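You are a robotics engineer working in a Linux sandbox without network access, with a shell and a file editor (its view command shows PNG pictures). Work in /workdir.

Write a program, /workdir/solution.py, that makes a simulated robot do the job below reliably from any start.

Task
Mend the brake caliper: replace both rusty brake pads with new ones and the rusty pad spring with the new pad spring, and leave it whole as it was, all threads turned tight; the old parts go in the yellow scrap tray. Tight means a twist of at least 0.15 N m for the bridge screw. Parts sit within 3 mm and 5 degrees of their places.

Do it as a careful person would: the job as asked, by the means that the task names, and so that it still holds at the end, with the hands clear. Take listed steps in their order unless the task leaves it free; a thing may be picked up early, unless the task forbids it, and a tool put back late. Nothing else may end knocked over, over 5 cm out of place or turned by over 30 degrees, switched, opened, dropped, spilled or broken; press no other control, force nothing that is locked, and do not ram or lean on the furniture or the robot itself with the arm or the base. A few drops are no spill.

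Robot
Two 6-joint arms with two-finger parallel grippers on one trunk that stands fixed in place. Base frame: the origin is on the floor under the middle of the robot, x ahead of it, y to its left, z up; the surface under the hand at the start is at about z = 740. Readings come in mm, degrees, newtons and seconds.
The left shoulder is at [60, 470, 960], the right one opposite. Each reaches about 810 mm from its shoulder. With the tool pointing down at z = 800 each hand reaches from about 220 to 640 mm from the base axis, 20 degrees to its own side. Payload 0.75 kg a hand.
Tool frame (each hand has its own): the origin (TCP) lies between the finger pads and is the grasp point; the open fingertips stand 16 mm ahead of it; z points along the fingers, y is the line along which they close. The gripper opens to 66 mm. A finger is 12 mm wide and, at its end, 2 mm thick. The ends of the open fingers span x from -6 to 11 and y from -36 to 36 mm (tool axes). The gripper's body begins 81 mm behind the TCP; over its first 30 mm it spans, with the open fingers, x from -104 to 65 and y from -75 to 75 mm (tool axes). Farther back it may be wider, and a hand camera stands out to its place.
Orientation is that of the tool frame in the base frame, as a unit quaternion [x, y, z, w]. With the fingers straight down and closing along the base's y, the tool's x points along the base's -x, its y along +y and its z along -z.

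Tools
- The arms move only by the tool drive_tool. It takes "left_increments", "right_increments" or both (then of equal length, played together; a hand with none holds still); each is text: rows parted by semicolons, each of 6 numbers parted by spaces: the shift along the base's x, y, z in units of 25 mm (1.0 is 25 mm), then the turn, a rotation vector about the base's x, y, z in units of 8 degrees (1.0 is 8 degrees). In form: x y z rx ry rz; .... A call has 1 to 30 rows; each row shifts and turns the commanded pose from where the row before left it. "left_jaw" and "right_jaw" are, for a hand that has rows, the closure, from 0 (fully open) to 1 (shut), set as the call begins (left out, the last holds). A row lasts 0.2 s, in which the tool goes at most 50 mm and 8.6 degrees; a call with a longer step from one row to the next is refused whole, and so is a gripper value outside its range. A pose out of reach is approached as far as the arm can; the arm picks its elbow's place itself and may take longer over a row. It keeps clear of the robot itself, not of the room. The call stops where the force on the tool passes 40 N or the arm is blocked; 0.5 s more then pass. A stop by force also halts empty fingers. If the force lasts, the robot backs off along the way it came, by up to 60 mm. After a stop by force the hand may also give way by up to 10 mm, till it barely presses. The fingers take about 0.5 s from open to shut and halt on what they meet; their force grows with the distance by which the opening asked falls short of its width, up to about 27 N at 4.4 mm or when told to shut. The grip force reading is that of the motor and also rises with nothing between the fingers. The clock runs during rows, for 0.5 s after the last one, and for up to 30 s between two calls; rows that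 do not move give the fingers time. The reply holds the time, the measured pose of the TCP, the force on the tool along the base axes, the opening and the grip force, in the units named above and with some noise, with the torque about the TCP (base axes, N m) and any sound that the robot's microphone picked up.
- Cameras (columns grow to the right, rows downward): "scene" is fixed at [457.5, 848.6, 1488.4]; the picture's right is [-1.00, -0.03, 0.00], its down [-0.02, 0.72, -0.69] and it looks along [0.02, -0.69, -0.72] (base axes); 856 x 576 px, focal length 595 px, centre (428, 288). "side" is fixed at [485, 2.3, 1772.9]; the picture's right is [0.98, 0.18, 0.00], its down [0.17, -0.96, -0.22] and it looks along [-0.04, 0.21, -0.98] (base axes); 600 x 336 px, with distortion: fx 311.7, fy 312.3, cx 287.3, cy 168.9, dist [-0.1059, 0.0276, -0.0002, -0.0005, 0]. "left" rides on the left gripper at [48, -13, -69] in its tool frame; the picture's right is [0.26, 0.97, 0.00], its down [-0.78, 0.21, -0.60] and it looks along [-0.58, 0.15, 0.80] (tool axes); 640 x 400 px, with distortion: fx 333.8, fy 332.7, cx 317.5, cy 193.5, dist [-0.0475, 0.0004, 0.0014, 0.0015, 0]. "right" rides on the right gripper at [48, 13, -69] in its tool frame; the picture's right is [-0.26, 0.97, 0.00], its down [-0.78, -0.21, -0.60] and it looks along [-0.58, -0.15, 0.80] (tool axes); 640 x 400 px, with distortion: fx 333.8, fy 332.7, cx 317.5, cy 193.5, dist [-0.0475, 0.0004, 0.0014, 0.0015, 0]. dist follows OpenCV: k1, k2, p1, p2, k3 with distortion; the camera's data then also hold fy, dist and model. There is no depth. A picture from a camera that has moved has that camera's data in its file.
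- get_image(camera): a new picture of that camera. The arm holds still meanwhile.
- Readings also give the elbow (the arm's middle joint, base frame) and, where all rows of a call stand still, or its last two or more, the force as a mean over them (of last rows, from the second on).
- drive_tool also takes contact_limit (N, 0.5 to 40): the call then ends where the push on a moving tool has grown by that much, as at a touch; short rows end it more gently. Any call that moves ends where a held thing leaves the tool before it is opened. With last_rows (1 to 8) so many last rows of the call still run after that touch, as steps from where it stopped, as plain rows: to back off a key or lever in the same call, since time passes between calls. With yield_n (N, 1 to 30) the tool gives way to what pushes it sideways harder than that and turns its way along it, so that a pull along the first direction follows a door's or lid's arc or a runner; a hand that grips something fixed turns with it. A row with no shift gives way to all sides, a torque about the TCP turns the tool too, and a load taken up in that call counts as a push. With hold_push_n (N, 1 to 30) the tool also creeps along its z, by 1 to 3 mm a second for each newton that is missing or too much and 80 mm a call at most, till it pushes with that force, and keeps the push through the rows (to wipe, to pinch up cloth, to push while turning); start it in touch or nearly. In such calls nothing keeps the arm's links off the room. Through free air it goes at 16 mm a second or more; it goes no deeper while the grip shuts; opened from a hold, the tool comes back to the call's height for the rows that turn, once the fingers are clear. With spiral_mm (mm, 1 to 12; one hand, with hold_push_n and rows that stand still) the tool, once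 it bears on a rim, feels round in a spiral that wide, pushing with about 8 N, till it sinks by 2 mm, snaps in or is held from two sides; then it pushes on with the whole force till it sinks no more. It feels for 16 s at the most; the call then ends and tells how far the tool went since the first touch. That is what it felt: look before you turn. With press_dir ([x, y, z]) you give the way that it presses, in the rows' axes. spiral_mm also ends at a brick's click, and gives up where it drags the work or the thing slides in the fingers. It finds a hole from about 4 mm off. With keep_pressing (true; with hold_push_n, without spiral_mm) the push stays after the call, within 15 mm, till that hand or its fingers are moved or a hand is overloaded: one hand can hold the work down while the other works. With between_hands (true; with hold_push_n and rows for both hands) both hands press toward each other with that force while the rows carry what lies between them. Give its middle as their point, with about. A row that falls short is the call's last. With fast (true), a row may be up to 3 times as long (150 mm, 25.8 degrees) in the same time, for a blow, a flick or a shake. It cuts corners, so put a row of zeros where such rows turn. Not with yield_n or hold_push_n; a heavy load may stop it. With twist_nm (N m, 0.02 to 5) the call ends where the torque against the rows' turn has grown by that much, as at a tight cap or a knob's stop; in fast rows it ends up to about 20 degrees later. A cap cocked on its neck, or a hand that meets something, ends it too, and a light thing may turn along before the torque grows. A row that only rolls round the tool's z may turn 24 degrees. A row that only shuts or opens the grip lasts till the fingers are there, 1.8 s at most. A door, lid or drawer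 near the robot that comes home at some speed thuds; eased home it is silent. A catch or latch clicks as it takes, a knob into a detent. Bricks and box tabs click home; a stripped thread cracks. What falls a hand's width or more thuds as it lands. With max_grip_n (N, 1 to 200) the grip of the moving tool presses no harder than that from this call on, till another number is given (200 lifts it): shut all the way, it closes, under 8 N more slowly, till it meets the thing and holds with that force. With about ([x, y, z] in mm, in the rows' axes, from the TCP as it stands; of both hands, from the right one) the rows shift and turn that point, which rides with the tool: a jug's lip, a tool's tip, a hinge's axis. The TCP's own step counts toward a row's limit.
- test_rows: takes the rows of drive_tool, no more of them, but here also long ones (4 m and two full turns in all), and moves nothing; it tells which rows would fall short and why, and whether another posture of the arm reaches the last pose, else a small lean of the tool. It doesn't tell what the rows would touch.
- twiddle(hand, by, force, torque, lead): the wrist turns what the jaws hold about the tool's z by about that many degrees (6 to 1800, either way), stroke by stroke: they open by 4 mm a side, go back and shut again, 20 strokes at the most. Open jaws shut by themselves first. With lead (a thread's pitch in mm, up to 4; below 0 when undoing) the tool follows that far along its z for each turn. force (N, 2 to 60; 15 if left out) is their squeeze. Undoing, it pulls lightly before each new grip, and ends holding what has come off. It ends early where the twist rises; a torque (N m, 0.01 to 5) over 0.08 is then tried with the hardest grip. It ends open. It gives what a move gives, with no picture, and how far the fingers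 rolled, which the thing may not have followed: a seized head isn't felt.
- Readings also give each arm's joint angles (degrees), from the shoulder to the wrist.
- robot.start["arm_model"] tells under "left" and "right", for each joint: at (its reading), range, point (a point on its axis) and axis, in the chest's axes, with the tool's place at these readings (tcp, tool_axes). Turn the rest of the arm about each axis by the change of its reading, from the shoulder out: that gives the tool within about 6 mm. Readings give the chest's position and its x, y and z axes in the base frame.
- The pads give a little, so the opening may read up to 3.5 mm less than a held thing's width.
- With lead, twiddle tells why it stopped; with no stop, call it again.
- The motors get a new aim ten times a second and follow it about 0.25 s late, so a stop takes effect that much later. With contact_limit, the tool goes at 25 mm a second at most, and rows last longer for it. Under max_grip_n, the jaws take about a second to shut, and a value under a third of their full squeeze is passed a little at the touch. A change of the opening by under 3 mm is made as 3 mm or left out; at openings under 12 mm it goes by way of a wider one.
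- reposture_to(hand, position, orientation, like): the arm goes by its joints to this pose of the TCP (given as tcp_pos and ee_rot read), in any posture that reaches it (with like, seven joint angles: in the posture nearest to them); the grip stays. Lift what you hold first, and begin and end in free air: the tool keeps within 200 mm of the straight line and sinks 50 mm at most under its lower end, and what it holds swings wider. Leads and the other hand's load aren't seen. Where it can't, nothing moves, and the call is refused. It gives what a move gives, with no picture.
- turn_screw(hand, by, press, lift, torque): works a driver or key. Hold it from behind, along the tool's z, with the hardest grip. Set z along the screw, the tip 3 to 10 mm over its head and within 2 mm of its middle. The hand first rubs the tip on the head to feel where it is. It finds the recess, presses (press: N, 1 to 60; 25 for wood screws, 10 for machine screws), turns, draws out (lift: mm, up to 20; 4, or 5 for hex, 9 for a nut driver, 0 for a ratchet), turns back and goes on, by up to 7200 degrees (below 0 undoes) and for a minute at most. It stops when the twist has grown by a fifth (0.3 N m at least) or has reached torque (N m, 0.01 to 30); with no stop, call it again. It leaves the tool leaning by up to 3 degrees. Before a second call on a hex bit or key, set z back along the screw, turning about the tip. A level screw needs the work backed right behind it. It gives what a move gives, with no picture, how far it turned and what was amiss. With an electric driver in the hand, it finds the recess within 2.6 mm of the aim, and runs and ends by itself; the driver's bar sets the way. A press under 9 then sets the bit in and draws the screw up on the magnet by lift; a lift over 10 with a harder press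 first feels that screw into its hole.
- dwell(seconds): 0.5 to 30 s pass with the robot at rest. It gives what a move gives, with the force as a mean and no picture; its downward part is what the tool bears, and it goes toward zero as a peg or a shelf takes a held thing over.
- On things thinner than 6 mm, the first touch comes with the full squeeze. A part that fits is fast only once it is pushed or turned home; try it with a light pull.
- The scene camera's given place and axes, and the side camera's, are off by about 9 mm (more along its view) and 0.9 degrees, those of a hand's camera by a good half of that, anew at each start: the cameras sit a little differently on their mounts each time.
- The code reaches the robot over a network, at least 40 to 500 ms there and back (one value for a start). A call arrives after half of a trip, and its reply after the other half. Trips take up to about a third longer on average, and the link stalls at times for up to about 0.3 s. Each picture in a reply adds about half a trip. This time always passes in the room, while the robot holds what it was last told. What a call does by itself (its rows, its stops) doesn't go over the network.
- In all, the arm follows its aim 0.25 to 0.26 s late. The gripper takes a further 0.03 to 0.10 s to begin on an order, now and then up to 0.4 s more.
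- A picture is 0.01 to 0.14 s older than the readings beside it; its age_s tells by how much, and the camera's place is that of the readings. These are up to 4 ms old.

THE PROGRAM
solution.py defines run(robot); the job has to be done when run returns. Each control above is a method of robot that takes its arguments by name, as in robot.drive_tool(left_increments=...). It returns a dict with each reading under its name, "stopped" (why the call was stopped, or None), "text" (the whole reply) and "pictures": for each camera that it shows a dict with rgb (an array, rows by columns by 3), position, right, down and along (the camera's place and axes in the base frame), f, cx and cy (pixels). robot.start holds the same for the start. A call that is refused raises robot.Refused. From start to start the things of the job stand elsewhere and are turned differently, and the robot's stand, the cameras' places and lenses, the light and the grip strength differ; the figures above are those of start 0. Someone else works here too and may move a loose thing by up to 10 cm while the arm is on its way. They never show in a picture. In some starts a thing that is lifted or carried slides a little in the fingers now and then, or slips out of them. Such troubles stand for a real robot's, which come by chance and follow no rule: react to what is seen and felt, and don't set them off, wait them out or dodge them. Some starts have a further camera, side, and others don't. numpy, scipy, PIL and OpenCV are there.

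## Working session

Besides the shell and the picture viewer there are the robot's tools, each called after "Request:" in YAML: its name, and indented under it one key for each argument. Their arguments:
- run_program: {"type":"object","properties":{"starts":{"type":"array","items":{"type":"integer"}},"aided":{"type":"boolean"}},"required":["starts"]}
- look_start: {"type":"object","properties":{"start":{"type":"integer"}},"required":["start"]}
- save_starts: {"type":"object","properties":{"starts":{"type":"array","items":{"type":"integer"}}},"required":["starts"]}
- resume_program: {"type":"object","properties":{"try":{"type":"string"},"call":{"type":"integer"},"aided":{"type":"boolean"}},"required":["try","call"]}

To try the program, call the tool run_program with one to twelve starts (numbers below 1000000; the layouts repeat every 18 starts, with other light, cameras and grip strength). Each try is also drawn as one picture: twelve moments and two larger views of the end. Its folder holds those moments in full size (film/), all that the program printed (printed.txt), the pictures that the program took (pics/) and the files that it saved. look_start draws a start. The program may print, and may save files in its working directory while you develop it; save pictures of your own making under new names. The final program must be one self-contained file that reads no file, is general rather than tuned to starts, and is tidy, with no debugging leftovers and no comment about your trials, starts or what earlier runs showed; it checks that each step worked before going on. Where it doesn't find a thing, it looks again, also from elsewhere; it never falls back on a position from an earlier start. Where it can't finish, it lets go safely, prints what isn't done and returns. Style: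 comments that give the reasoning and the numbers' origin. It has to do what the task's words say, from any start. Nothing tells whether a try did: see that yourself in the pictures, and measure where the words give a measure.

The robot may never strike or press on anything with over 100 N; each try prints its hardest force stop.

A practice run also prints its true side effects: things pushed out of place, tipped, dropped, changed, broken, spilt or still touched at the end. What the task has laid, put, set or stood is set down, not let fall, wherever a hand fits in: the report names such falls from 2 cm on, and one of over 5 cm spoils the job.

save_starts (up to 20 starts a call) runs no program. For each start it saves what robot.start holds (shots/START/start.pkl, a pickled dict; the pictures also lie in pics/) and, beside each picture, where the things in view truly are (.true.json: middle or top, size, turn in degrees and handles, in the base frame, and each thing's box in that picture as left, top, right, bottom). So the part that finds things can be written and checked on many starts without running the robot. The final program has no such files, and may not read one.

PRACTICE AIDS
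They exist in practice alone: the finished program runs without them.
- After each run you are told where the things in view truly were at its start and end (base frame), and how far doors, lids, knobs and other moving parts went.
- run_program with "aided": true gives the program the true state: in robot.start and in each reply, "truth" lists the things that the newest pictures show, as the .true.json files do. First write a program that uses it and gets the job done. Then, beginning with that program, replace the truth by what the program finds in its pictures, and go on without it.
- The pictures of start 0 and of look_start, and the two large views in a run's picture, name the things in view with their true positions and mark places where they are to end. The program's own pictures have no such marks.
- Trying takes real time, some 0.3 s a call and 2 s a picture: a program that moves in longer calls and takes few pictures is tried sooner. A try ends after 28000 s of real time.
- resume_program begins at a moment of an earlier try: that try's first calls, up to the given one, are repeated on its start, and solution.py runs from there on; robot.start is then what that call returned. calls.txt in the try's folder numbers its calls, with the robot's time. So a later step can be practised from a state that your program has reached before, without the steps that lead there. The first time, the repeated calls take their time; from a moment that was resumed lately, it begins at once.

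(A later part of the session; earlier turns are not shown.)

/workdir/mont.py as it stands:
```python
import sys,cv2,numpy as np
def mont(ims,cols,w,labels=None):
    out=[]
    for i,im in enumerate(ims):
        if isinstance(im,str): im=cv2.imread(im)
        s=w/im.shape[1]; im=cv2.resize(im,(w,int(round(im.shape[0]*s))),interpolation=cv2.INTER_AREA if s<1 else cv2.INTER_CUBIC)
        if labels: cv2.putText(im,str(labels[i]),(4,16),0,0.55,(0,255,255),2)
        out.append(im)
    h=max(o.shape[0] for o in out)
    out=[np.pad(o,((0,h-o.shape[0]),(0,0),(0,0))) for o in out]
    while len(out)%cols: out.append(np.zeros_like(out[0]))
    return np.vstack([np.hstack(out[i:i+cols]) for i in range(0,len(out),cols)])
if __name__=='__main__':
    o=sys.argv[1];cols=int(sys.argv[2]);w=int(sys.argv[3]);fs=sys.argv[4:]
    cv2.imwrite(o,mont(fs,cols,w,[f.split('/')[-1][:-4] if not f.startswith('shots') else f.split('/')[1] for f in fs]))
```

```bash
cd /workdir; ls runs/002_start4 runs/002_start4/pics | head -40; head -32 runs/002_start4/printed.txt; head runs/002_start4/calls.txt | cut -c1-200
```

```text
runs/002_start4:
calls.txt
film
film.png
pics
printed.txt
solution.py

runs/002_start4/pics:
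000_left.json
000_left.png
000_right.json
000_right.png
000_scene.json
000_scene.png
000_side.json
000_side.png
004_right.json
004_right.png
006_right.json
006_right.png
009_right.json
009_right.png
011_right.json
011_right.png
014_right.json
014_right.png
016_right.json
016_right.png
019_right.json
019_right.png
023_right.json
023_right.png
025_right.json
025_right.png
028_right.json
028_right.png
032_right.json
032_right.png
034_right.json
['Refused', '__class__', '__delattr__', '__dict__', '__dir__', '__doc__', '__eq__', '__firstlineno__', '__format__', '__ge__', '__getattr__', '__getattribute__', '__getstate__', '__gt__', '__hash__', '__init__', '__init_subclass__', '__le__', '__lt__', '__module__', '__ne__', '__new__', '__reduce__', '__reduce_ex__', '__repr__', '__setattr__', '__sizeof__', '__static_attributes__', '__str__', '__subclasshook__', '__weakref__', '_answer', '_n', 'start']
left t 4.0 cmd [ 300.  520. 1100.] err [-1.8 -1.   1.8] [-0.69  0.34  0.23] F [-5.4, -2.5, -6.3] gap 66.0 None []
right t 5.9 cmd [475.  50. 960.] err [-76.7 -77.4  38.2] [ 0.   -0.11  0.34] F [-2.1, -2.5, 1.0] gap 66.0 None []
time: 5.9
left_tcp_pos: [298.3, 519.1, 1102.1]
left_ee_rot: [-0.002, 1.0, -0.006, -0.002]
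left_wrist_force: [-5.8, -1.0, -5.1]
left_moment: [0.09, -0.11, 0.05]
left_finger_gap: 66.0
left_gripper_force: 0.1
left_joint angles: [-12.2, -21.1, 0.0, 103.4, 0.6, 98.2, -11.9]
left_elbow: [9.1, 459.0, 1261.2]
right_tcp_pos: [398.3, -27.4, 998.2]
right_ee_rot: [-0.003, 1.0, 0.0, 0.001]
right_wrist_force: [-2.1, -2.5, 1.0]
right_moment: [0.25, -0.12, 0.03]
right_finger_gap: 66.0
right_gripper_force: 0.0
right_joint angles: [52.6, 54.4, 0.0, 13.7, 0.0, 111.8, 52.2]
right_elbow: [229.0, -248.8, 1086.1]
right hand out of reach, approached as far as the arm can: row 5 (row 5: the arm is stretched; short by 23.0 mm and 0.0 degrees)
right joints allow a turn about the tool's z of: [120.0, -220.0]
chest position: [-0.1, 0.2, 960.1]
chest axes: [[1.0, 0.0, 0.0], [0.0, 1.0, 0.0], [0.0, 0.0, 1.0]]
dict_keys(['stopped', 'text', 'time', 'left_tcp_pos', 'left_ee_rot', 'left_wrist_force', 'left_moment', 'left_finger_gap', 'left_gripper_force', 'left_joint angles', 'left_elbow', 'right_tcp_pos', 'right_ee_rot', 'right_wrist_force', 'right_moment', 'right_finger_gap', 'right_gripper_force', 'right_joint angles', 'right_elbow', 'right hand out of reach, approached as far as the arm can', "right joints allow a turn about the tool's z of", 'chest position', 'chest axes', 'truth', 'pictures'])
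taken
dict_keys(['stopped', 'text', 'taken', 'truth', 'pictures'])
right t 8.3 cmd [485.  50. 900.] err [-78.1 -80.9  23.6] [-1.26  1.03  0.34] F [8.0, 9.7, -0.3] gap 66.0 None []
right t 12.4 cmd [475.  50. 910.] err [-75.9 -82.5  20.8] [-1.86  2.19 -0.16] F [3.8, 4.0, -3.5] gap 66.0 None []
right t 15.5 cmd [475.  50. 910.] err [-75.7 -82.1  21.5] [-1.12  1.52  0.28] F [0.5, -0.1, -5.0] gap 66.0 None []
right t 18.7 cmd [430.  50. 910.] err [-76.2 -81.   24. ] [-1.52  0.76  0.49] F [8.6, 16.5, -0.9] gap 66.0 None []
right t 21.4 cmd [520.   0. 960.] err [-77.6 -79.2  25.7] [-1.36  1.07  0.76] F [8.3, 13.9, -1.1] gap 66.0 None []
1 4.0 s drive_tool
2 5.9 s drive_tool
3 6.4 s get_image
4 8.3 s drive_tool
5 8.8 s get_image
6 12.4 s drive_tool
7 12.9 s get_image
8 15.5 s drive_tool
9 15.9 s get_image
10 18.7 s drive_tool
```

```bash
cd /workdir; ls runs/002_start4/pics/*right.png; python3 mont.py v/a.png 3 640 $(ls runs/002_start4/pics/*right.png | tail -n +2 | head -12)
```

```text
runs/002_start4/pics/000_right.png
runs/002_start4/pics/004_right.png
runs/002_start4/pics/006_right.png
runs/002_start4/pics/009_right.png
runs/002_start4/pics/011_right.png
runs/002_start4/pics/014_right.png
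runs/002_start4/pics/016_right.png
runs/002_start4/pics/019_right.png
runs/002_start4/pics/023_right.png
runs/002_start4/pics/025_right.png
runs/002_start4/pics/028_right.png
runs/002_start4/pics/032_right.png
runs/002_start4/pics/034_right.png
runs/002_start4/pics/037_right.png
```

View /workdir/v/a.png

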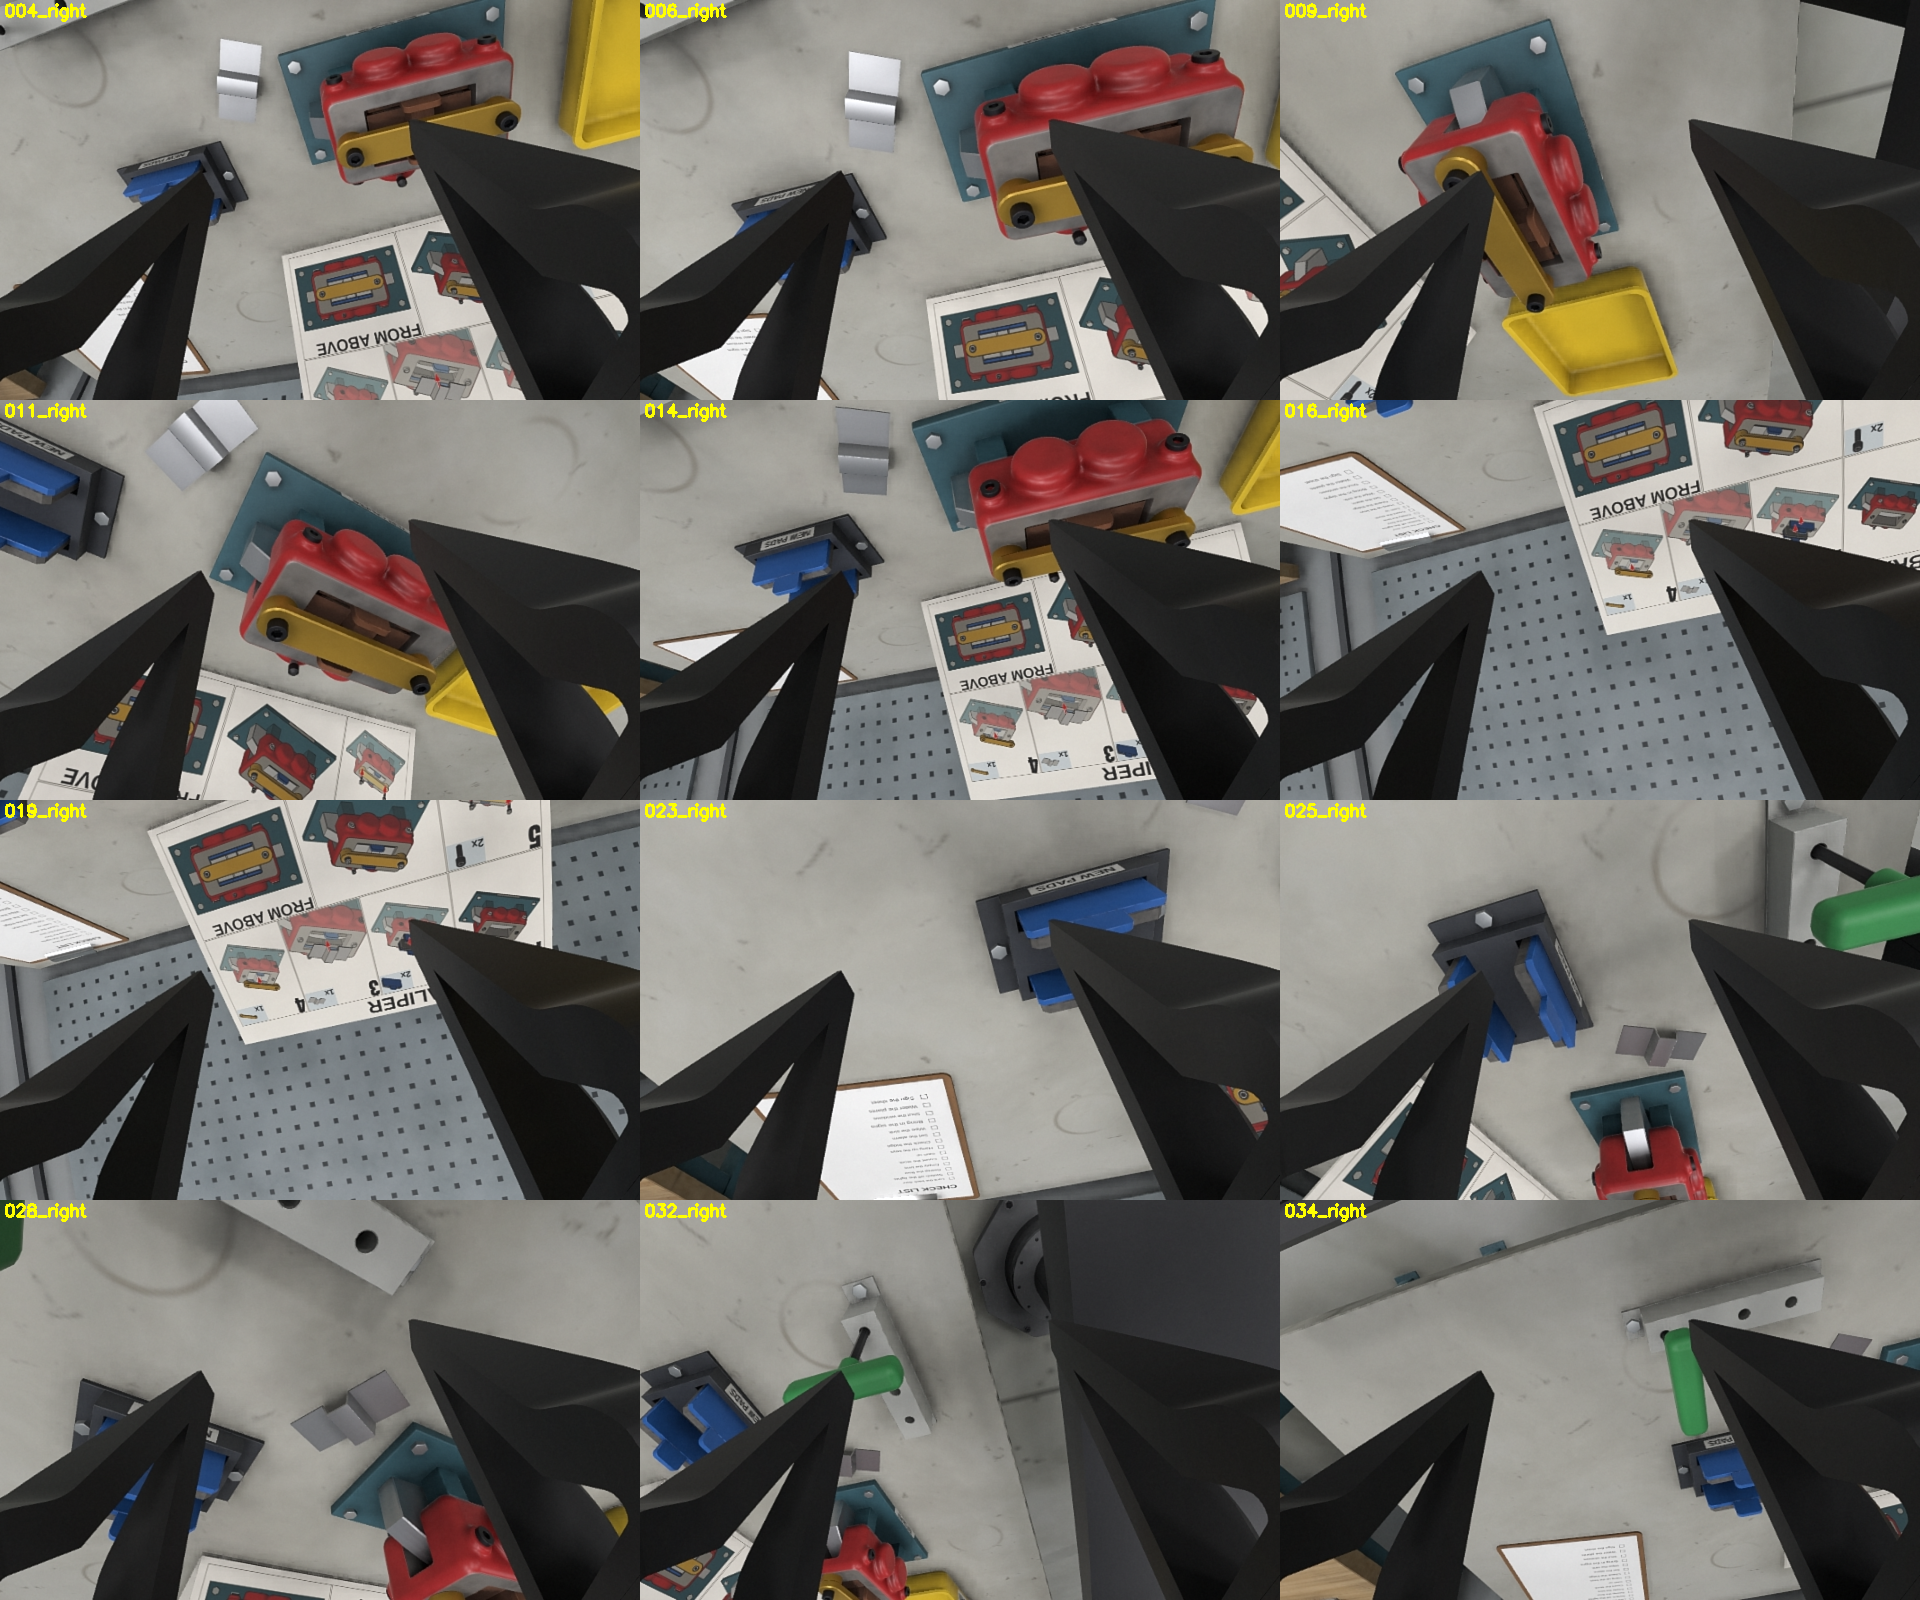

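```bash
cd /workdir; python3 -c "
import cv2,numpy as np
from mont import mont
a=cv2.imread('runs/002_start4/pics/019_right.png')[0:250,130:560][::-1,::-1]
b=cv2.imread('runs/002_start4/pics/011_right.png')[200:400,30:460][::-1,::-1]
c=cv2.imread('shots/3/pics/000_scene.png')[80:420,60:420]
d=cv2.imread('runs/002_start4/pics/014_right.png')[170:400,250:560][::-1,::-1]
cv2.imwrite('v/a.png',mont([a,b,c,d],2,800))
"
cat > kin.py <<'E'
import numpy as np,pickle
d=pickle.load(open('shots/0/start.pkl','rb'))
for s in range(18):
    d=pickle.load(open(f'shots/{s}/start.pkl','rb'))
    o=[]
    for h in('left','right'):
        m=d['arm_model'][h];P=np.array(m['point']);n=np.linalg.norm
        o.append((P[1].tolist(),n(P[3]-P[1]).round(1),n(P[5]-P[3]).round(1),n(np.array(m['tcp'])-P[5]).round(1)))
    if s<4: print(s,o,m['range'])
E
python3 kin.py
```

```text
0 [([60.0, 470.0, 0.0], np.float64(305.8), np.float64(299.9), np.float64(199.7)), ([60.0, -470.0, 0.0], np.float64(305.8), np.float64(300.0), np.float64(199.8))] [[-175.0, 175.0], [-104.0, 70.0], [0.0, 0.0], [2.0, 178.0], [-175.0, 175.0], [-105.0, 126.0], [-175.0, 175.0]]
1 [([60.0, 470.0, 0.0], np.float64(305.9), np.float64(300.0), np.float64(199.7)), ([60.0, -470.0, 0.0], np.float64(305.8), np.float64(299.9), np.float64(199.7))] [[-175.0, 175.0], [-104.0, 70.0], [0.0, 0.0], [2.0, 178.0], [-175.0, 175.0], [-105.0, 126.0], [-175.0, 175.0]]
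2 [([60.0, 470.0, 0.0], np.float64(305.9), np.float64(300.0), np.float64(199.8)), ([60.0, -470.0, 0.0], np.float64(305.8), np.float64(300.1), np.float64(199.8))] [[-175.0, 175.0], [-104.0, 70.0], [0.0, 0.0], [2.0, 178.0], [-175.0, 175.0], [-105.0, 126.0], [-175.0, 175.0]]
3 [([60.0, 470.0, 0.0], np.float64(305.9), np.float64(300.0), np.float64(199.8)), ([60.0, -470.0, 0.0], np.float64(305.8), np.float64(300.0), np.float64(199.7))] [[-175.0, 175.0], [-104.0, 70.0], [0.0, 0.0], [2.0, 178.0], [-175.0, 175.0], [-105.0, 126.0], [-175.0, 175.0]]
```

View /workdir/v/a.png

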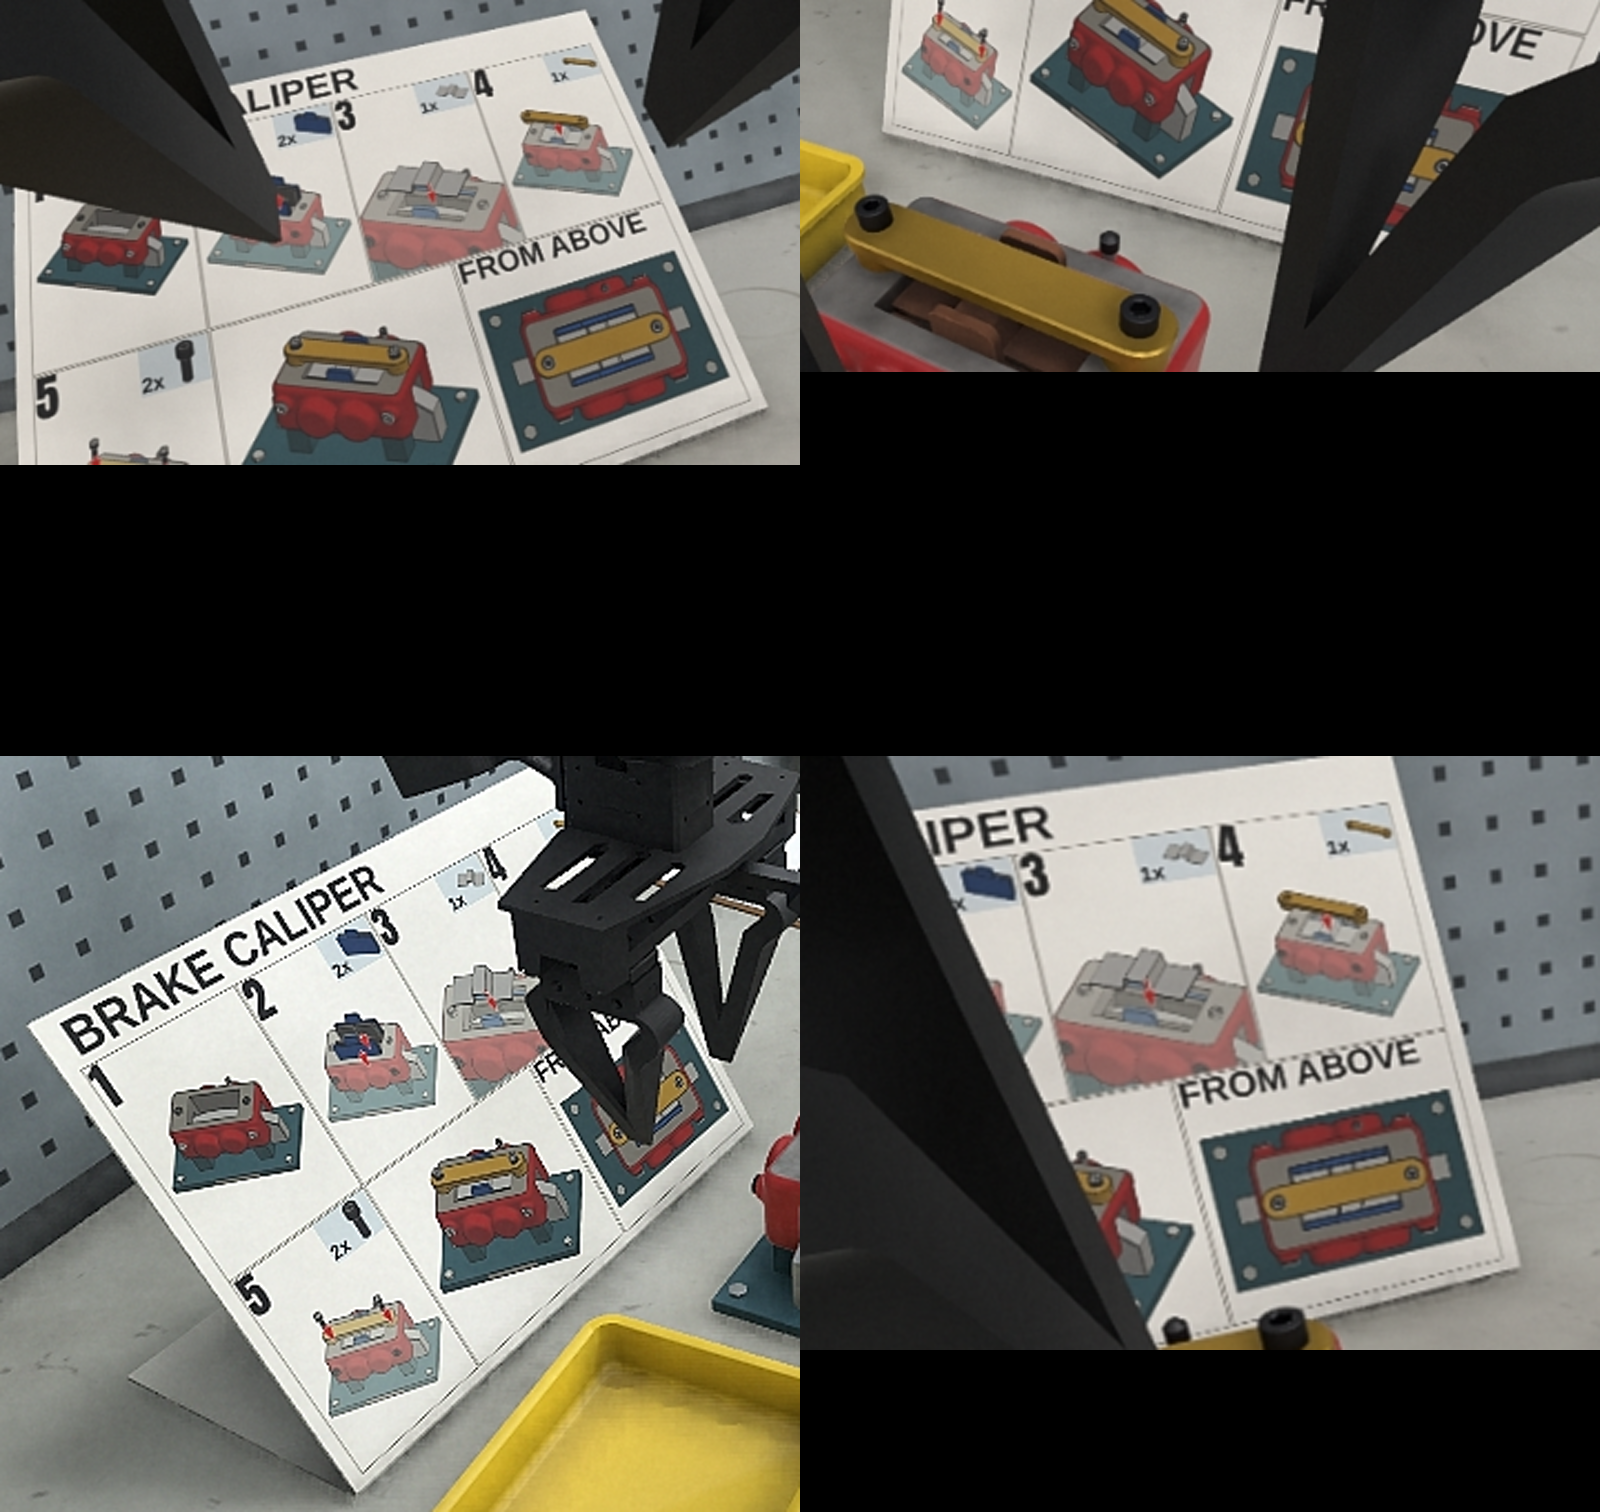

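```bash
cd /workdir; cat > lib0.py <<'E'
import numpy as np, pickle, time, cv2
from scipy.spatial.transform import Rotation as Rot
def Rz(d):
    c,s=np.cos(np.radians(d)),np.sin(np.radians(d)); return np.array([[c,-s,0],[s,c,0],[0,0,1.]])
def Ry(d):
    c,s=np.cos(np.radians(d)),np.sin(np.radians(d)); return np.array([[c,0,s],[0,1.,0],[-s,0,c]])
def Rx(d):
    c,s=np.cos(np.radians(d)),np.sin(np.radians(d)); return np.array([[1.,0,0],[0,c,-s],[0,s,c]])
def rv(R): return Rot.from_matrix(R).as_rotvec(degrees=True)
def RV(w): return Rot.from_rotvec(w,degrees=True).as_matrix()
DOWN=np.diag([-1.,1,-1])
L1,L2,L3=305.85,300.,199.75
SH={'left':np.array([60,470,960.]),'right':np.array([60,-470,960.])}
def fk(h,q):
    A=Rz(q[0]);B=A@Ry(q[1]);C=A@Ry(q[1]+q[2]);R=C@Rz(q[3])@Ry(q[4])@Rz(q[5])
    return SH[h]+L1*B[:,2]+L2*C[:,2]+L3*R[:,2],R
def ik(h,p,R):
    w=p-L3*R[:,2]-SH[h];d=np.linalg.norm(w)
    if d>L1+L2-1: return None
    psi=np.degrees(np.arctan2(w[1],w[0]))
    b=np.degrees(np.arccos((d*d-L1*L1-L2*L2)/(2*L1*L2)))
    a=np.degrees(np.arccos(w[2]/d)-np.arccos((d*d+L1*L1-L2*L2)/(2*L1*d)))
    M=(Rz(psi)@Ry(a+b)).T@R
    return np.array([psi,a,b,*np.degrees([np.arctan2(M[1,2],M[0,2]),np.arccos(np.clip(M[2,2],-1,1)),np.arctan2(M[2,1],-M[2,0])])])
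def okq(q): return q is not None and q[1]<80.5 and q[2]>12 and abs(q[3])<170 and 8<q[4]<125 and abs(q[5])<173
LOG=[]
class A:
    def __init__(s,robot,hand):
        s.r=robot;s.h=hand;s.last=robot.start
        s.p,s.R=s.read()
    def read(s):
        return np.array(s.last[s.h+'_tcp_pos'],float),Rot.from_quat(s.last[s.h+'_ee_rot']).as_matrix()
    def go(s,p,R=None,step=25,jaw=None,rest=1,say=False,**kw):
        p=np.array(p,float);R=s.R if R is None else R
        if not okq(ik(s.h,p,R)):
            print('no reach',p,ik(s.h,p,R)); return None
        q0,q1=ik(s.h,s.p,s.R),ik(s.h,p,R)
        d=p-s.p;w=rv(R@s.R.T)
        n=int(max(1,np.ceil(np.linalg.norm(d)/step),np.ceil(np.linalg.norm(w)/7),np.ceil(abs(q1-q0).max()/6)))
        rows=[];pp,RR=s.p,s.R
        for i in range(1,n+1):
            a,B=fk(s.h,q0+(q1-q0)*i/n)
            rows.append(' '.join('%.5f'%x for x in np.r_[(a-pp)/25,rv(B@RR.T)/8]));pp,RR=a,B
        rows+=['0 0 0 0 0 0']*rest
        if jaw is not None: kw[s.h+'_jaw']=jaw
        for i in range(0,len(rows),30):
            s.last=s.r.drive_tool(**{s.h+'_increments':';'.join(rows[i:i+30])},**kw)
        s.p,s.R=p,R
        q,Q=s.read()
        LOG.append(dict(h=s.h,p=p,R=R,r={k:v for k,v in s.last.items() if k!='pictures'}))
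        if say or s.last['stopped'] or 'out of reach' in s.last['text']: print(s.h,'t',s.last['time'],'cmd',p.round(1),'err',(q-p).round(1),rv(Q@R.T).round(2),'F',s.last[s.h+'_wrist_force'],'gap',s.last[s.h+'_finger_gap'],s.last['stopped'],'out of reach' in s.last['text'])
        return s.last
    def pic(s):
        r=s.r.get_image(camera=s.h);p=r['pictures'][s.h]
        LOG.append(dict(h=s.h,pic=p,truth=r.get('truth'),p=s.p,R=s.R,r={k:v for k,v in s.last.items() if k!='pictures'}))
        return p
def dump(): pickle.dump(LOG,open('log.pkl','wb'))
E
cat lib0.py > solution.py; cat >> solution.py <<'E'
def run(robot):
    a=A(robot,'right'); l=A(robot,'left')
    a.go([300,-420,1000],DOWN)
    c=np.array([475,150,0.])
    for (d,yaw,tilt) in [((0,0,950),0,0),((0,0,900),0,0),((0,56,885),0,0),((0,-56,885),0,0),((20,0,900),-45,0),((0,0,900),-90,0),((0,-56,890),-90,0),((0,56,890),-135,0),((0,0,900),-175,0),((0,0,900),-90,25),((0,0,900),-45,30),((0,0,890),0,30),((0,0,900),45,0),((0,0,900),90,0),((0,56,890),90,0),((0,0,910),90,-15),((0,0,920),0,-20),((-70,0,900),0,25),((-60,0,950),0,10)]:
        if l.go(c+d,Rz(yaw)@Ry(-tilt)@DOWN,say=True): l.pic()
    # small steps
    l.go(c+[0,0,920],Rz(-30)@DOWN);l.pic()
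    for ax in range(3):
        for st in [2]*6+[-2]*12+[2]*6:
            l.go(l.p+np.eye(3)[ax]*st,rest=0)
            if st<0 and len(LOG)%3==0: l.pic()
    for j in [0.25,0.5,0.75,0.85,1,0]:
        l.go(l.p,jaw=j,rest=3,say=True);l.pic()
    l.go([300,470,1000],DOWN)
    c=np.array([525,-110,0.])
    for (d,yaw,tilt) in [((-40,0,900),0,0),((-27,0,840),90,0),((27,0,840),90,20),((-27,0,840),-90,-15),((-27,0,850),135,10),((-27,0,850),45,10),((-27,0,840),0,20),((-27,0,840),90,40),((-108,83,850),40,10),((-108,83,790),40,10),((-108,83,790),130,0),((-108,83,790),-50,0),((-108,83,900),0,0),((-205,-10,900),0,0),((-205,-10,900),90,0),((-205,40,830),0,0)]:
        if a.go(c+d,Rz(yaw)@Ry(-tilt)@DOWN,say=True): a.pic()
    a.go([330,-70,950],DOWN)
    for j in [0.25,0.5,0.75,0.85,1,0]:
        a.go(a.p,jaw=j,rest=3,say=True);a.pic()
    dump()
E
```

```text
(no output)
```

Request:
run_program:
  starts: [0]
  aided: true

```text
start 0: the program ran to its end; ended at 222 s after 192 calls; force stops 0; side effects: none; picture: runs/003_start0/film.png
truly, at the start (base frame, mm): new brake pad middle [498.0, -110.0, 776.0], turned -90.0 degrees; new brake pad middle [552.0, -110.0, 776.0], turned -90.0 degrees; new pad spring middle [417.0, -27.0, 746.0], turned 41.0 degrees; pad bridge middle [475.0, 150.0, 844.0], turned -90.0 degrees; bridge screw middle [475.0, 206.0, 843.0], turned -90.0 degrees; bridge screw middle [475.0, 94.0, 843.0], turned -90.0 degrees; rusty brake pad middle [456.0, 150.0, 816.0], turned -90.0 degrees; rusty brake pad middle [493.0, 150.0, 816.0], turned 90.0 degrees; rusty pad spring middle [475.0, 150.0, 836.0], turned -90.0 degrees; scrap top [485.0, 430.0, 744.0], turned -88.0 degrees; green t-handle hex key middle [320.0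, -164.0, 800.0], turned -180.0 degrees; yellow scrap tray middle [485.0, 430.0, 760.0], turned -88.0 degrees
truly, at the end (base frame, mm): new brake pad middle [498.0, -109.0, 776.0], turned -89.0 degrees; new brake pad middle [552.0, -110.0, 776.0], turned -90.0 degrees; new pad spring middle [417.0, -27.0, 746.0], turned 41.0 degrees; pad bridge middle [475.0, 150.0, 844.0], turned -90.0 degrees; bridge screw middle [475.0, 206.0, 843.0], turned -90.0 degrees; bridge screw middle [475.0, 94.0, 843.0], turned -90.0 degrees; rusty brake pad middle [456.0, 150.0, 816.0], turned -90.0 degrees; rusty brake pad middle [493.0, 150.0, 816.0], turned 90.0 degrees; rusty pad spring middle [475.0, 150.0, 836.0], turned -90.0 degrees; scrap top [485.0, 430.0, 744.0], turned -88.0 degrees; green t-handle hex key middle [320.0, -164.0, 800.0], turned -180.0 degrees; yellow scrap tray middle [485.0, 430.0, 760.0], turned -88.0 degrees
-2.2] gap 65.9 None False
right t 144.0 cmd [ 498. -110.  840.] err [-4.7 -3.3  1.9] [-0.41  2.19 -0.32] F [-16.2, -13.8, 0.8] gap 65.9 None False
right t 145.8 cmd [ 552. -110.  840.] err [-3.1 -4.9  1.3] [-0.54  2.05  0.03] F [-7.0, -4.0, 2.3] gap 65.9 None False
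right t 153.7 cmd [ 498. -110.  840.] err [ -3.2  -4.8 -11.5] [-1.76  0.62 -0.33] F [17.1, 11.9, -5.0] gap 65.9 None False
right t 162.8 cmd [ 498. -110.  850.] err [-2.8 -4.3  2.1] [-1.21  2.07 -0.3 ] F [-12.6, -8.6, 0.3] gap 65.9 None False
right t 167.0 cmd [ 498. -110.  850.] err [ -4.2  -4.7 -12.2] [-0.21  2.45  0.3 ] F [17.1, 12.7, -4.2] gap 65.9 None False
right t 170.2 cmd [ 498. -110.  840.] err [ -4.1  -5.9 -12.1] [-0.42  1.58  0.39] F [14.8, 13.6, -4.7] gap 65.9 None False
right t 176.2 cmd [ 498. -110.  840.] err [-3.5 -2.6 -1. ] [-0.31  2.08  0.93] F [6.1, 3.1, 1.0] gap 65.9 None False
right t 180.9 cmd [417. -27. 850.] err [-3.1 -4.9  2.6] [ 0.58  1.18 -0.12] F [-10.5, -13.5, 0.2] gap 65.9 None False
right t 182.5 cmd [417. -27. 790.] err [-1.  -2.3  6. ] [ 0.85  0.79 -0.12] F [1.5, 0.9, 4.7] gap 65.9 None False
right t 186.8 cmd [417. -27. 790.] err [-4.2 -4.2  1.9] [-1.28  1.86  0.05] F [-7.6, -9.4, 2.1] gap 65.9 None False
right t 194.5 cmd [417. -27. 790.] err [ -5.7  -8.4 -12.4] [-1.45  0.42  0.1 ] F [-1.4, -2.8, -4.8] gap 65.9 None False
right t 197.3 cmd [417. -27. 900.] err [ -4.4  -5.1 -17.2] [-1.15  1.26 -0.23] F [3.2, 4.0, -7.4] gap 65.9 None False
right t 200.1 cmd [ 320. -120.  900.] err [-1.1 -3.3 -2.8] [-0.34  0.46  0.  ] F [9.4, 11.8, -1.3] gap 65.9 None False
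right t 204.2 cmd [ 320. -120.  900.] err [-3.1 -4.2  2.9] [-0.57  2.03 -0.16] F [-5.9, -5.7, -0.6] gap 65.9 None False
right t 208.4 cmd [320. -70. 830.] err [-2.6 -7.5  5.3] [0.34 0.34 0.11] F [-5.2, -8.2, 1.8] gap 65.9 None False
right t 212.1 cmd [330. -70. 950.] err [-2.6 -2.4 -8.6] [-0.69  1.15 -0.11] F [3.8, 4.5, -4.7] gap 50.0 None False
right t 213.9 cmd [330. -70. 950.] err [-2.4 -2.4 -7.8] [-0.57  1.03 -0.11] F [4.8, 6.8, -2.6] gap 33.0 None False
right t 215.8 cmd [330. -70. 950.] err [-2.3 -2.4 -7.3] [-0.57  1.03 -0.11] F [3.7, 7.8, -2.2] gap 17.0 None False
right t 217.6 cmd [330. -70. 950.] err [-2.3 -2.3 -6.9] [-0.46  0.92 -0.11] F [5.8, 10.0, -1.9] gap 10.1 None False
right t 219.5 cmd [330. -70. 950.] err [-1.6 -2.7 -6. ] [-0.69  0.69  0.  ] F [1.2, 1.6, -5.2] gap 0.0 None False
right t 221.5 cmd [330. -70. 950.] err [-1.2 -2.3 -5.5] [-0.34  0.69  0.  ] F [3.9, 7.3, -2.7] gap 65.9 None False
```

```bash
cd /workdir; ls runs/003_start0; cat > an1.py <<'E'
from lib0 import *
L=pickle.load(open('runs/003_start0/log.pkl','rb'))
np.set_printoptions(precision=2,suppress=True,linewidth=200)
prev={}
k=0
for i,e in enumerate(L):
    if 'pic' in e: continue
    h=e['h'];r=e['r'];qc=ik(h,e['p'],e['R']);q=ik(h,np.array(r[h+'_tcp_pos']),Rot.from_quat(r[h+'_ee_rot']).as_matrix())
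    k+=1
    if h in prev and (k<14 or 22<k<48 or 70<k<94 and k%2): print(i,'dcmd',qc-prev[h][0],'dq',q-prev[h][1],'err',q-qc)
    prev[h]=(qc,q)
import os
os.makedirs('d3',exist_ok=True)
for i,e in enumerate(L):
    if 'pic' in e: cv2.imwrite(f'd3/{i:03d}.png',e['pic']['rgb'][...,::-1])
E
python3 an1.py; ls d3 | tr '\n' ' '; python3 mont.py v/a.png 4 480 $(ls d3/*.png | head -16)
```

```text
calls.txt
film
film.png
log.pkl
pics
printed.txt
solution.py
3 dcmd [ 0.    1.63  6.76  0.   -8.39  0.  ] dq [-0.02  1.2   6.78  0.2  -8.99 -0.06] err [-0.15 -0.73  1.07  0.12 -0.68 -0.18]
5 dcmd [ 5.17 -5.87 13.31  0.   -7.44  5.17] dq [ 5.28 -4.15 13.09  0.01 -7.3   5.15] err [-0.05  0.98  0.86  0.13 -0.54 -0.21]
7 dcmd [ -9.72  15.88 -28.76   0.    12.88  -9.72] dq [ -9.8   13.88 -27.19   0.12  12.08  -9.44] err [-0.13 -1.01  2.42  0.25 -1.34  0.07]
9 dcmd [ 5.84 -6.13  8.46  0.   -2.33 50.84] dq [ 6.11 -3.86  6.82 -0.75 -1.5  50.93] err [ 0.15  1.26  0.78 -0.5  -0.52  0.16]
11 dcmd [-1.3  -3.88  6.99  0.   -3.11 43.7 ] dq [-0.92 -3.51  6.16 -0.28 -2.11 43.75] err [ 0.52  1.64 -0.05 -0.78  0.49  0.2 ]
13 dcmd [ -4.54   9.85 -16.11   0.     6.26  -4.54] dq [ -4.76   8.17 -15.41  -0.12   5.68  -4.26] err [ 0.31 -0.04  0.64 -0.89 -0.09  0.48]
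15 dcmd [  9.72 -16.05  28.98   0.   -12.93  54.72] dq [  9.6  -13.79  27.12   0.23 -11.15  54.35] err [ 0.2   2.22 -1.22 -0.66  1.69  0.12]
17 dcmd [ -5.17   6.2  -12.87   0.     6.67  34.83] dq [ -5.27   4.84 -12.69   0.41   7.06  34.46] err [ 0.1   0.85 -1.04 -0.25  2.08 -0.24]
19 dcmd [  8.05  -8.36  18.37 -25.69 -20.23 -65.11] dq [  8.31  -7.41  19.01 -26.15 -21.2  -63.8 ] err [ 0.35  1.81 -0.4  -0.71  1.11  1.06]
21 dcmd [ -6.33  -8.31  15.57  17.01 -26.43 -56.95] dq [ -6.29  -8.9   16.22  16.13 -27.33 -56.55] err [ 0.39  1.22  0.25 -1.58  0.21  1.46]
23 dcmd [ -9.53   4.86  -5.89  39.42  12.68 -79.72] dq [-10.     3.24  -4.81  41.43  11.8  -81.64] err [-0.09 -0.41  1.33  0.43 -0.67 -0.46]
42 dcmd [ 0.13  0.39 -0.69  0.    0.3   0.13] dq [ 0.06  0.47 -0.88  0.04  0.31  0.05] err [-0.04 -0.49  1.43 -0.11 -0.98 -0.23]
43 dcmd [ 0.13  0.39 -0.7   0.    0.3   0.13] dq [ 0.11  0.21 -0.25 -0.    0.04  0.11] err [-0.07 -0.68  1.88 -0.11 -1.24 -0.26]
44 dcmd [ 0.13  0.4  -0.71  0.    0.31  0.13] dq [ 0.12  0.51 -0.98  0.    0.47  0.12] err [-0.08 -0.57  1.61 -0.11 -1.08 -0.26]
45 dcmd [ 0.13  0.4  -0.72  0.    0.32  0.13] dq [ 0.21  0.41 -0.67 -0.04  0.37  0.22] err [ 0.01 -0.56  1.66 -0.15 -1.03 -0.17]
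46 dcmd [ 0.13  0.41 -0.73  0.    0.32  0.13] dq [ 0.07  0.41 -0.74  0.    0.32  0.07] err [-0.05 -0.56  1.65 -0.15 -1.03 -0.24]
47 dcmd [-0.13 -0.41  0.73  0.   -0.32 -0.13] dq [ 0.02  0.12 -0.05  0.02  0.19  0.01] err [ 0.09 -0.03  0.87 -0.13 -0.52 -0.09]
49 dcmd [-0.13 -0.4   0.72  0.   -0.32 -0.13] dq [-0.08  0.05  0.65  0.08 -0.29 -0.09] err [ 0.14  0.41  0.81 -0.05 -0.5  -0.06]
50 dcmd [-0.13 -0.4   0.71  0.   -0.31 -0.13] dq [-0.09 -0.11  0.76 -0.09 -0.44 -0.07] err [ 0.18  0.7   0.86 -0.13 -0.63 -0.  ]
52 dcmd [-0.13 -0.39  0.7   0.   -0.3  -0.13] dq [-0.11  0.02  0.7   0.04 -0.21 -0.12] err [ 0.2   1.11  0.87 -0.1  -0.54  0.01]
53 dcmd [-0.13 -0.39  0.69  0.   -0.3  -0.13] dq [-0.04 -0.23  0.68 -0.   -0.45 -0.04] err [ 0.29  1.27  0.86 -0.1  -0.69  0.1 ]
55 dcmd [-0.13 -0.38  0.68  0.   -0.29 -0.13] dq [-0.16 -0.56  0.76 -0.   -0.21 -0.16] err [ 0.26  1.1   0.95 -0.1  -0.6   0.08]
56 dcmd [-0.13 -0.38  0.67  0.   -0.29 -0.13] dq [-0.19 -0.25  0.46 -0.   -0.22 -0.19] err [ 0.21  1.23  0.74 -0.11 -0.53  0.02]
58 dcmd [-0.13 -0.37  0.66  0.   -0.28 -0.13] dq [-0.06 -0.41  0.81 -0.   -0.4  -0.06] err [ 0.28  1.19  0.9  -0.11 -0.64  0.1 ]
59 dcmd [-0.14 -0.37  0.65  0.   -0.28 -0.14] dq [-0.2  -0.3   0.59 -0.01 -0.29 -0.2 ] err [ 0.22  1.26  0.84 -0.12 -0.65  0.04]
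61 dcmd [-0.14 -0.36  0.64  0.   -0.27 -0.14] dq [-0.08 -0.33  0.46 -0.   -0.14 -0.08] err [ 0.27  1.3   0.67 -0.12 -0.52  0.09]
62 dcmd [-0.14 -0.36  0.63  0.   -0.27 -0.14] dq [-0.28 -0.37  0.49 -0.01 -0.13 -0.28] err [ 0.13  1.29  0.53 -0.12 -0.37 -0.05]
64 dcmd [-0.14 -0.36  0.62  0.   -0.27 -0.14] dq [ 0.01 -0.47  0.92 -0.   -0.44  0.01] err [ 0.27  1.17  0.82 -0.12 -0.55  0.1 ]
65 dcmd [ 0.14  0.36 -0.62  0.    0.27  0.14] dq [-0.04 -0.06 -0.04  0.05 -0.01 -0.05] err [ 0.1   0.76  1.4  -0.08 -0.82 -0.09]
66 dcmd [ 0.14  0.36 -0.63  0.    0.27  0.14] dq [ 0.04 -0.08 -0.21 -0.08 -0.11  0.06] err [ 0.    0.32  1.82 -0.15 -1.21 -0.17]
67 dcmd [ 0.14  0.36 -0.64  0.    0.27  0.14] dq [ 0.15  0.01 -0.72 -0.07  0.31  0.16] err [ 0.02 -0.04  1.74 -0.23 -1.17 -0.14]
68 dcmd [ 0.14  0.37 -0.65  0.    0.28  0.14] dq [ 0.01  0.07 -0.8   0.09  0.52 -0.01] err [-0.11 -0.34  1.59 -0.14 -0.93 -0.28]
69 dcmd [ 0.13  0.37 -0.66  0.    0.28  0.13] dq [ 0.24  0.1  -0.64 -0.02  0.29  0.24] err [ 0.   -0.61  1.6  -0.15 -0.93 -0.18]
70 dcmd [ 0.13  0.38 -0.67  0.    0.29  0.13] dq [ 0.01  0.37 -0.64  0.05  0.16  0.  ] err [-0.12 -0.62  1.63 -0.11 -1.06 -0.31]
71 dcmd [ 0.17 -0.29  0.51  0.   -0.22  0.17] dq [ 0.26  0.07 -0.14 -0.04  0.18  0.27] err [-0.03 -0.26  0.98 -0.15 -0.66 -0.21]
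72 dcmd [ 0.17 -0.29  0.51  0.   -0.22  0.17] dq [0.12 0.05 0.17 0.02 0.04 0.12] err [-0.09  0.08  0.64 -0.13 -0.4  -0.27]
102 dcmd [ 0.   -0.07 -0.26  0.    0.33 -0.  ] dq [-0.06  0.   -0.12  0.17  0.31 -0.08] err [-0.06  1.23  1.37 -0.09 -0.9  -0.25]
104 dcmd [ 0.   -0.06 -0.27  0.    0.34  0.  ] dq [-0.02 -0.05 -0.35  0.04  0.3  -0.03] err [-0.08  1.22  1.53 -0.09 -1.05 -0.26]
106 dcmd [ 0.   -0.06 -0.28  0.    0.34  0.  ] dq [ 0.01 -0.03 -0.26  0.    0.29  0.01] err [-0.01  1.23  1.59 -0.14 -1.01 -0.19]
109 dcmd [ 0.    0.06  0.28  0.   -0.34  0.  ] dq [ 0.03 -0.11  0.15 -0.08 -0.44  0.04] err [ 0.03  1.    1.1  -0.22 -0.7  -0.14]
112 dcmd [ 0.    0.07  0.27  0.   -0.34  0.  ] dq [-0.   -0.01  0.19 -0.02 -0.43  0.  ] err [ 0.01  0.85  0.73 -0.19 -0.55 -0.16]
115 dcmd [ 0.    0.07  0.26  0.   -0.33  0.  ] dq [ 0.07  0.1   0.19 -0.15 -0.23  0.1 ] err [ 0.07  0.74  0.75 -0.3  -0.49 -0.08]
118 dcmd [ 0.    0.08  0.25  0.   -0.33  0.  ] dq [-0.02  0.01  0.26  0.04 -0.37 -0.03] err [ 0.04  0.54  0.66 -0.21 -0.41 -0.13]
121 dcmd [ 0.    0.08  0.24  0.   -0.32 -0.  ] dq [-0.04 -0.07  0.29  0.09 -0.44 -0.05] err [ 0.01  0.31  0.89 -0.12 -0.62 -0.17]
124 dcmd [ 0.    0.09  0.24  0.   -0.32  0.  ] dq [ 0.03  0.01  0.1  -0.06 -0.26  0.05] err [ 0.03  0.15  0.88 -0.18 -0.61 -0.14]
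126 dcmd [ 0.   -0.08 -0.24  0.    0.32 -0.  ] dq [0.01 0.02 0.   0.02 0.23 0.  ] err [ 0.03  0.31  1.43 -0.16 -1.06 -0.14]
128 dcmd [ 0.   -0.08 -0.25  0.    0.33  0.  ] dq [-0.01  0.03 -0.6   0.    0.57 -0.01] err [ 0.06  0.47  1.28 -0.25 -0.86 -0.1 ]
130 dcmd [ 0.   -0.07 -0.26  0.    0.33  0.  ] dq [ 0.03  0.01 -0.52  0.    0.51  0.03] err [ 0.11  0.59  1.3  -0.3  -0.89 -0.05]
002.png 004.png 006.png 008.png 010.png 012.png 014.png 016.png 018.png 020.png 022.png 024.png 026.png 028.png 030.png 032.png 034.png 036.png 038.png 040.png 048.png 051.png 054.png 057.png 060.png 063.png 078.png 081.png 084.png 087.png 090.png 093.png 108.png 111.png 114.png 117.png 120.png 123.png 132.png 134.png 136.png 138.png 140.png 142.png 145.png 147.png 149.png 151.png 153.png 155.png 157.png 159.png 161.png 163.png 165.png 167.png 169.png 171.png 173.png 175.png 178.png 180.png 182.png 184.png 186.png 188.png 
```

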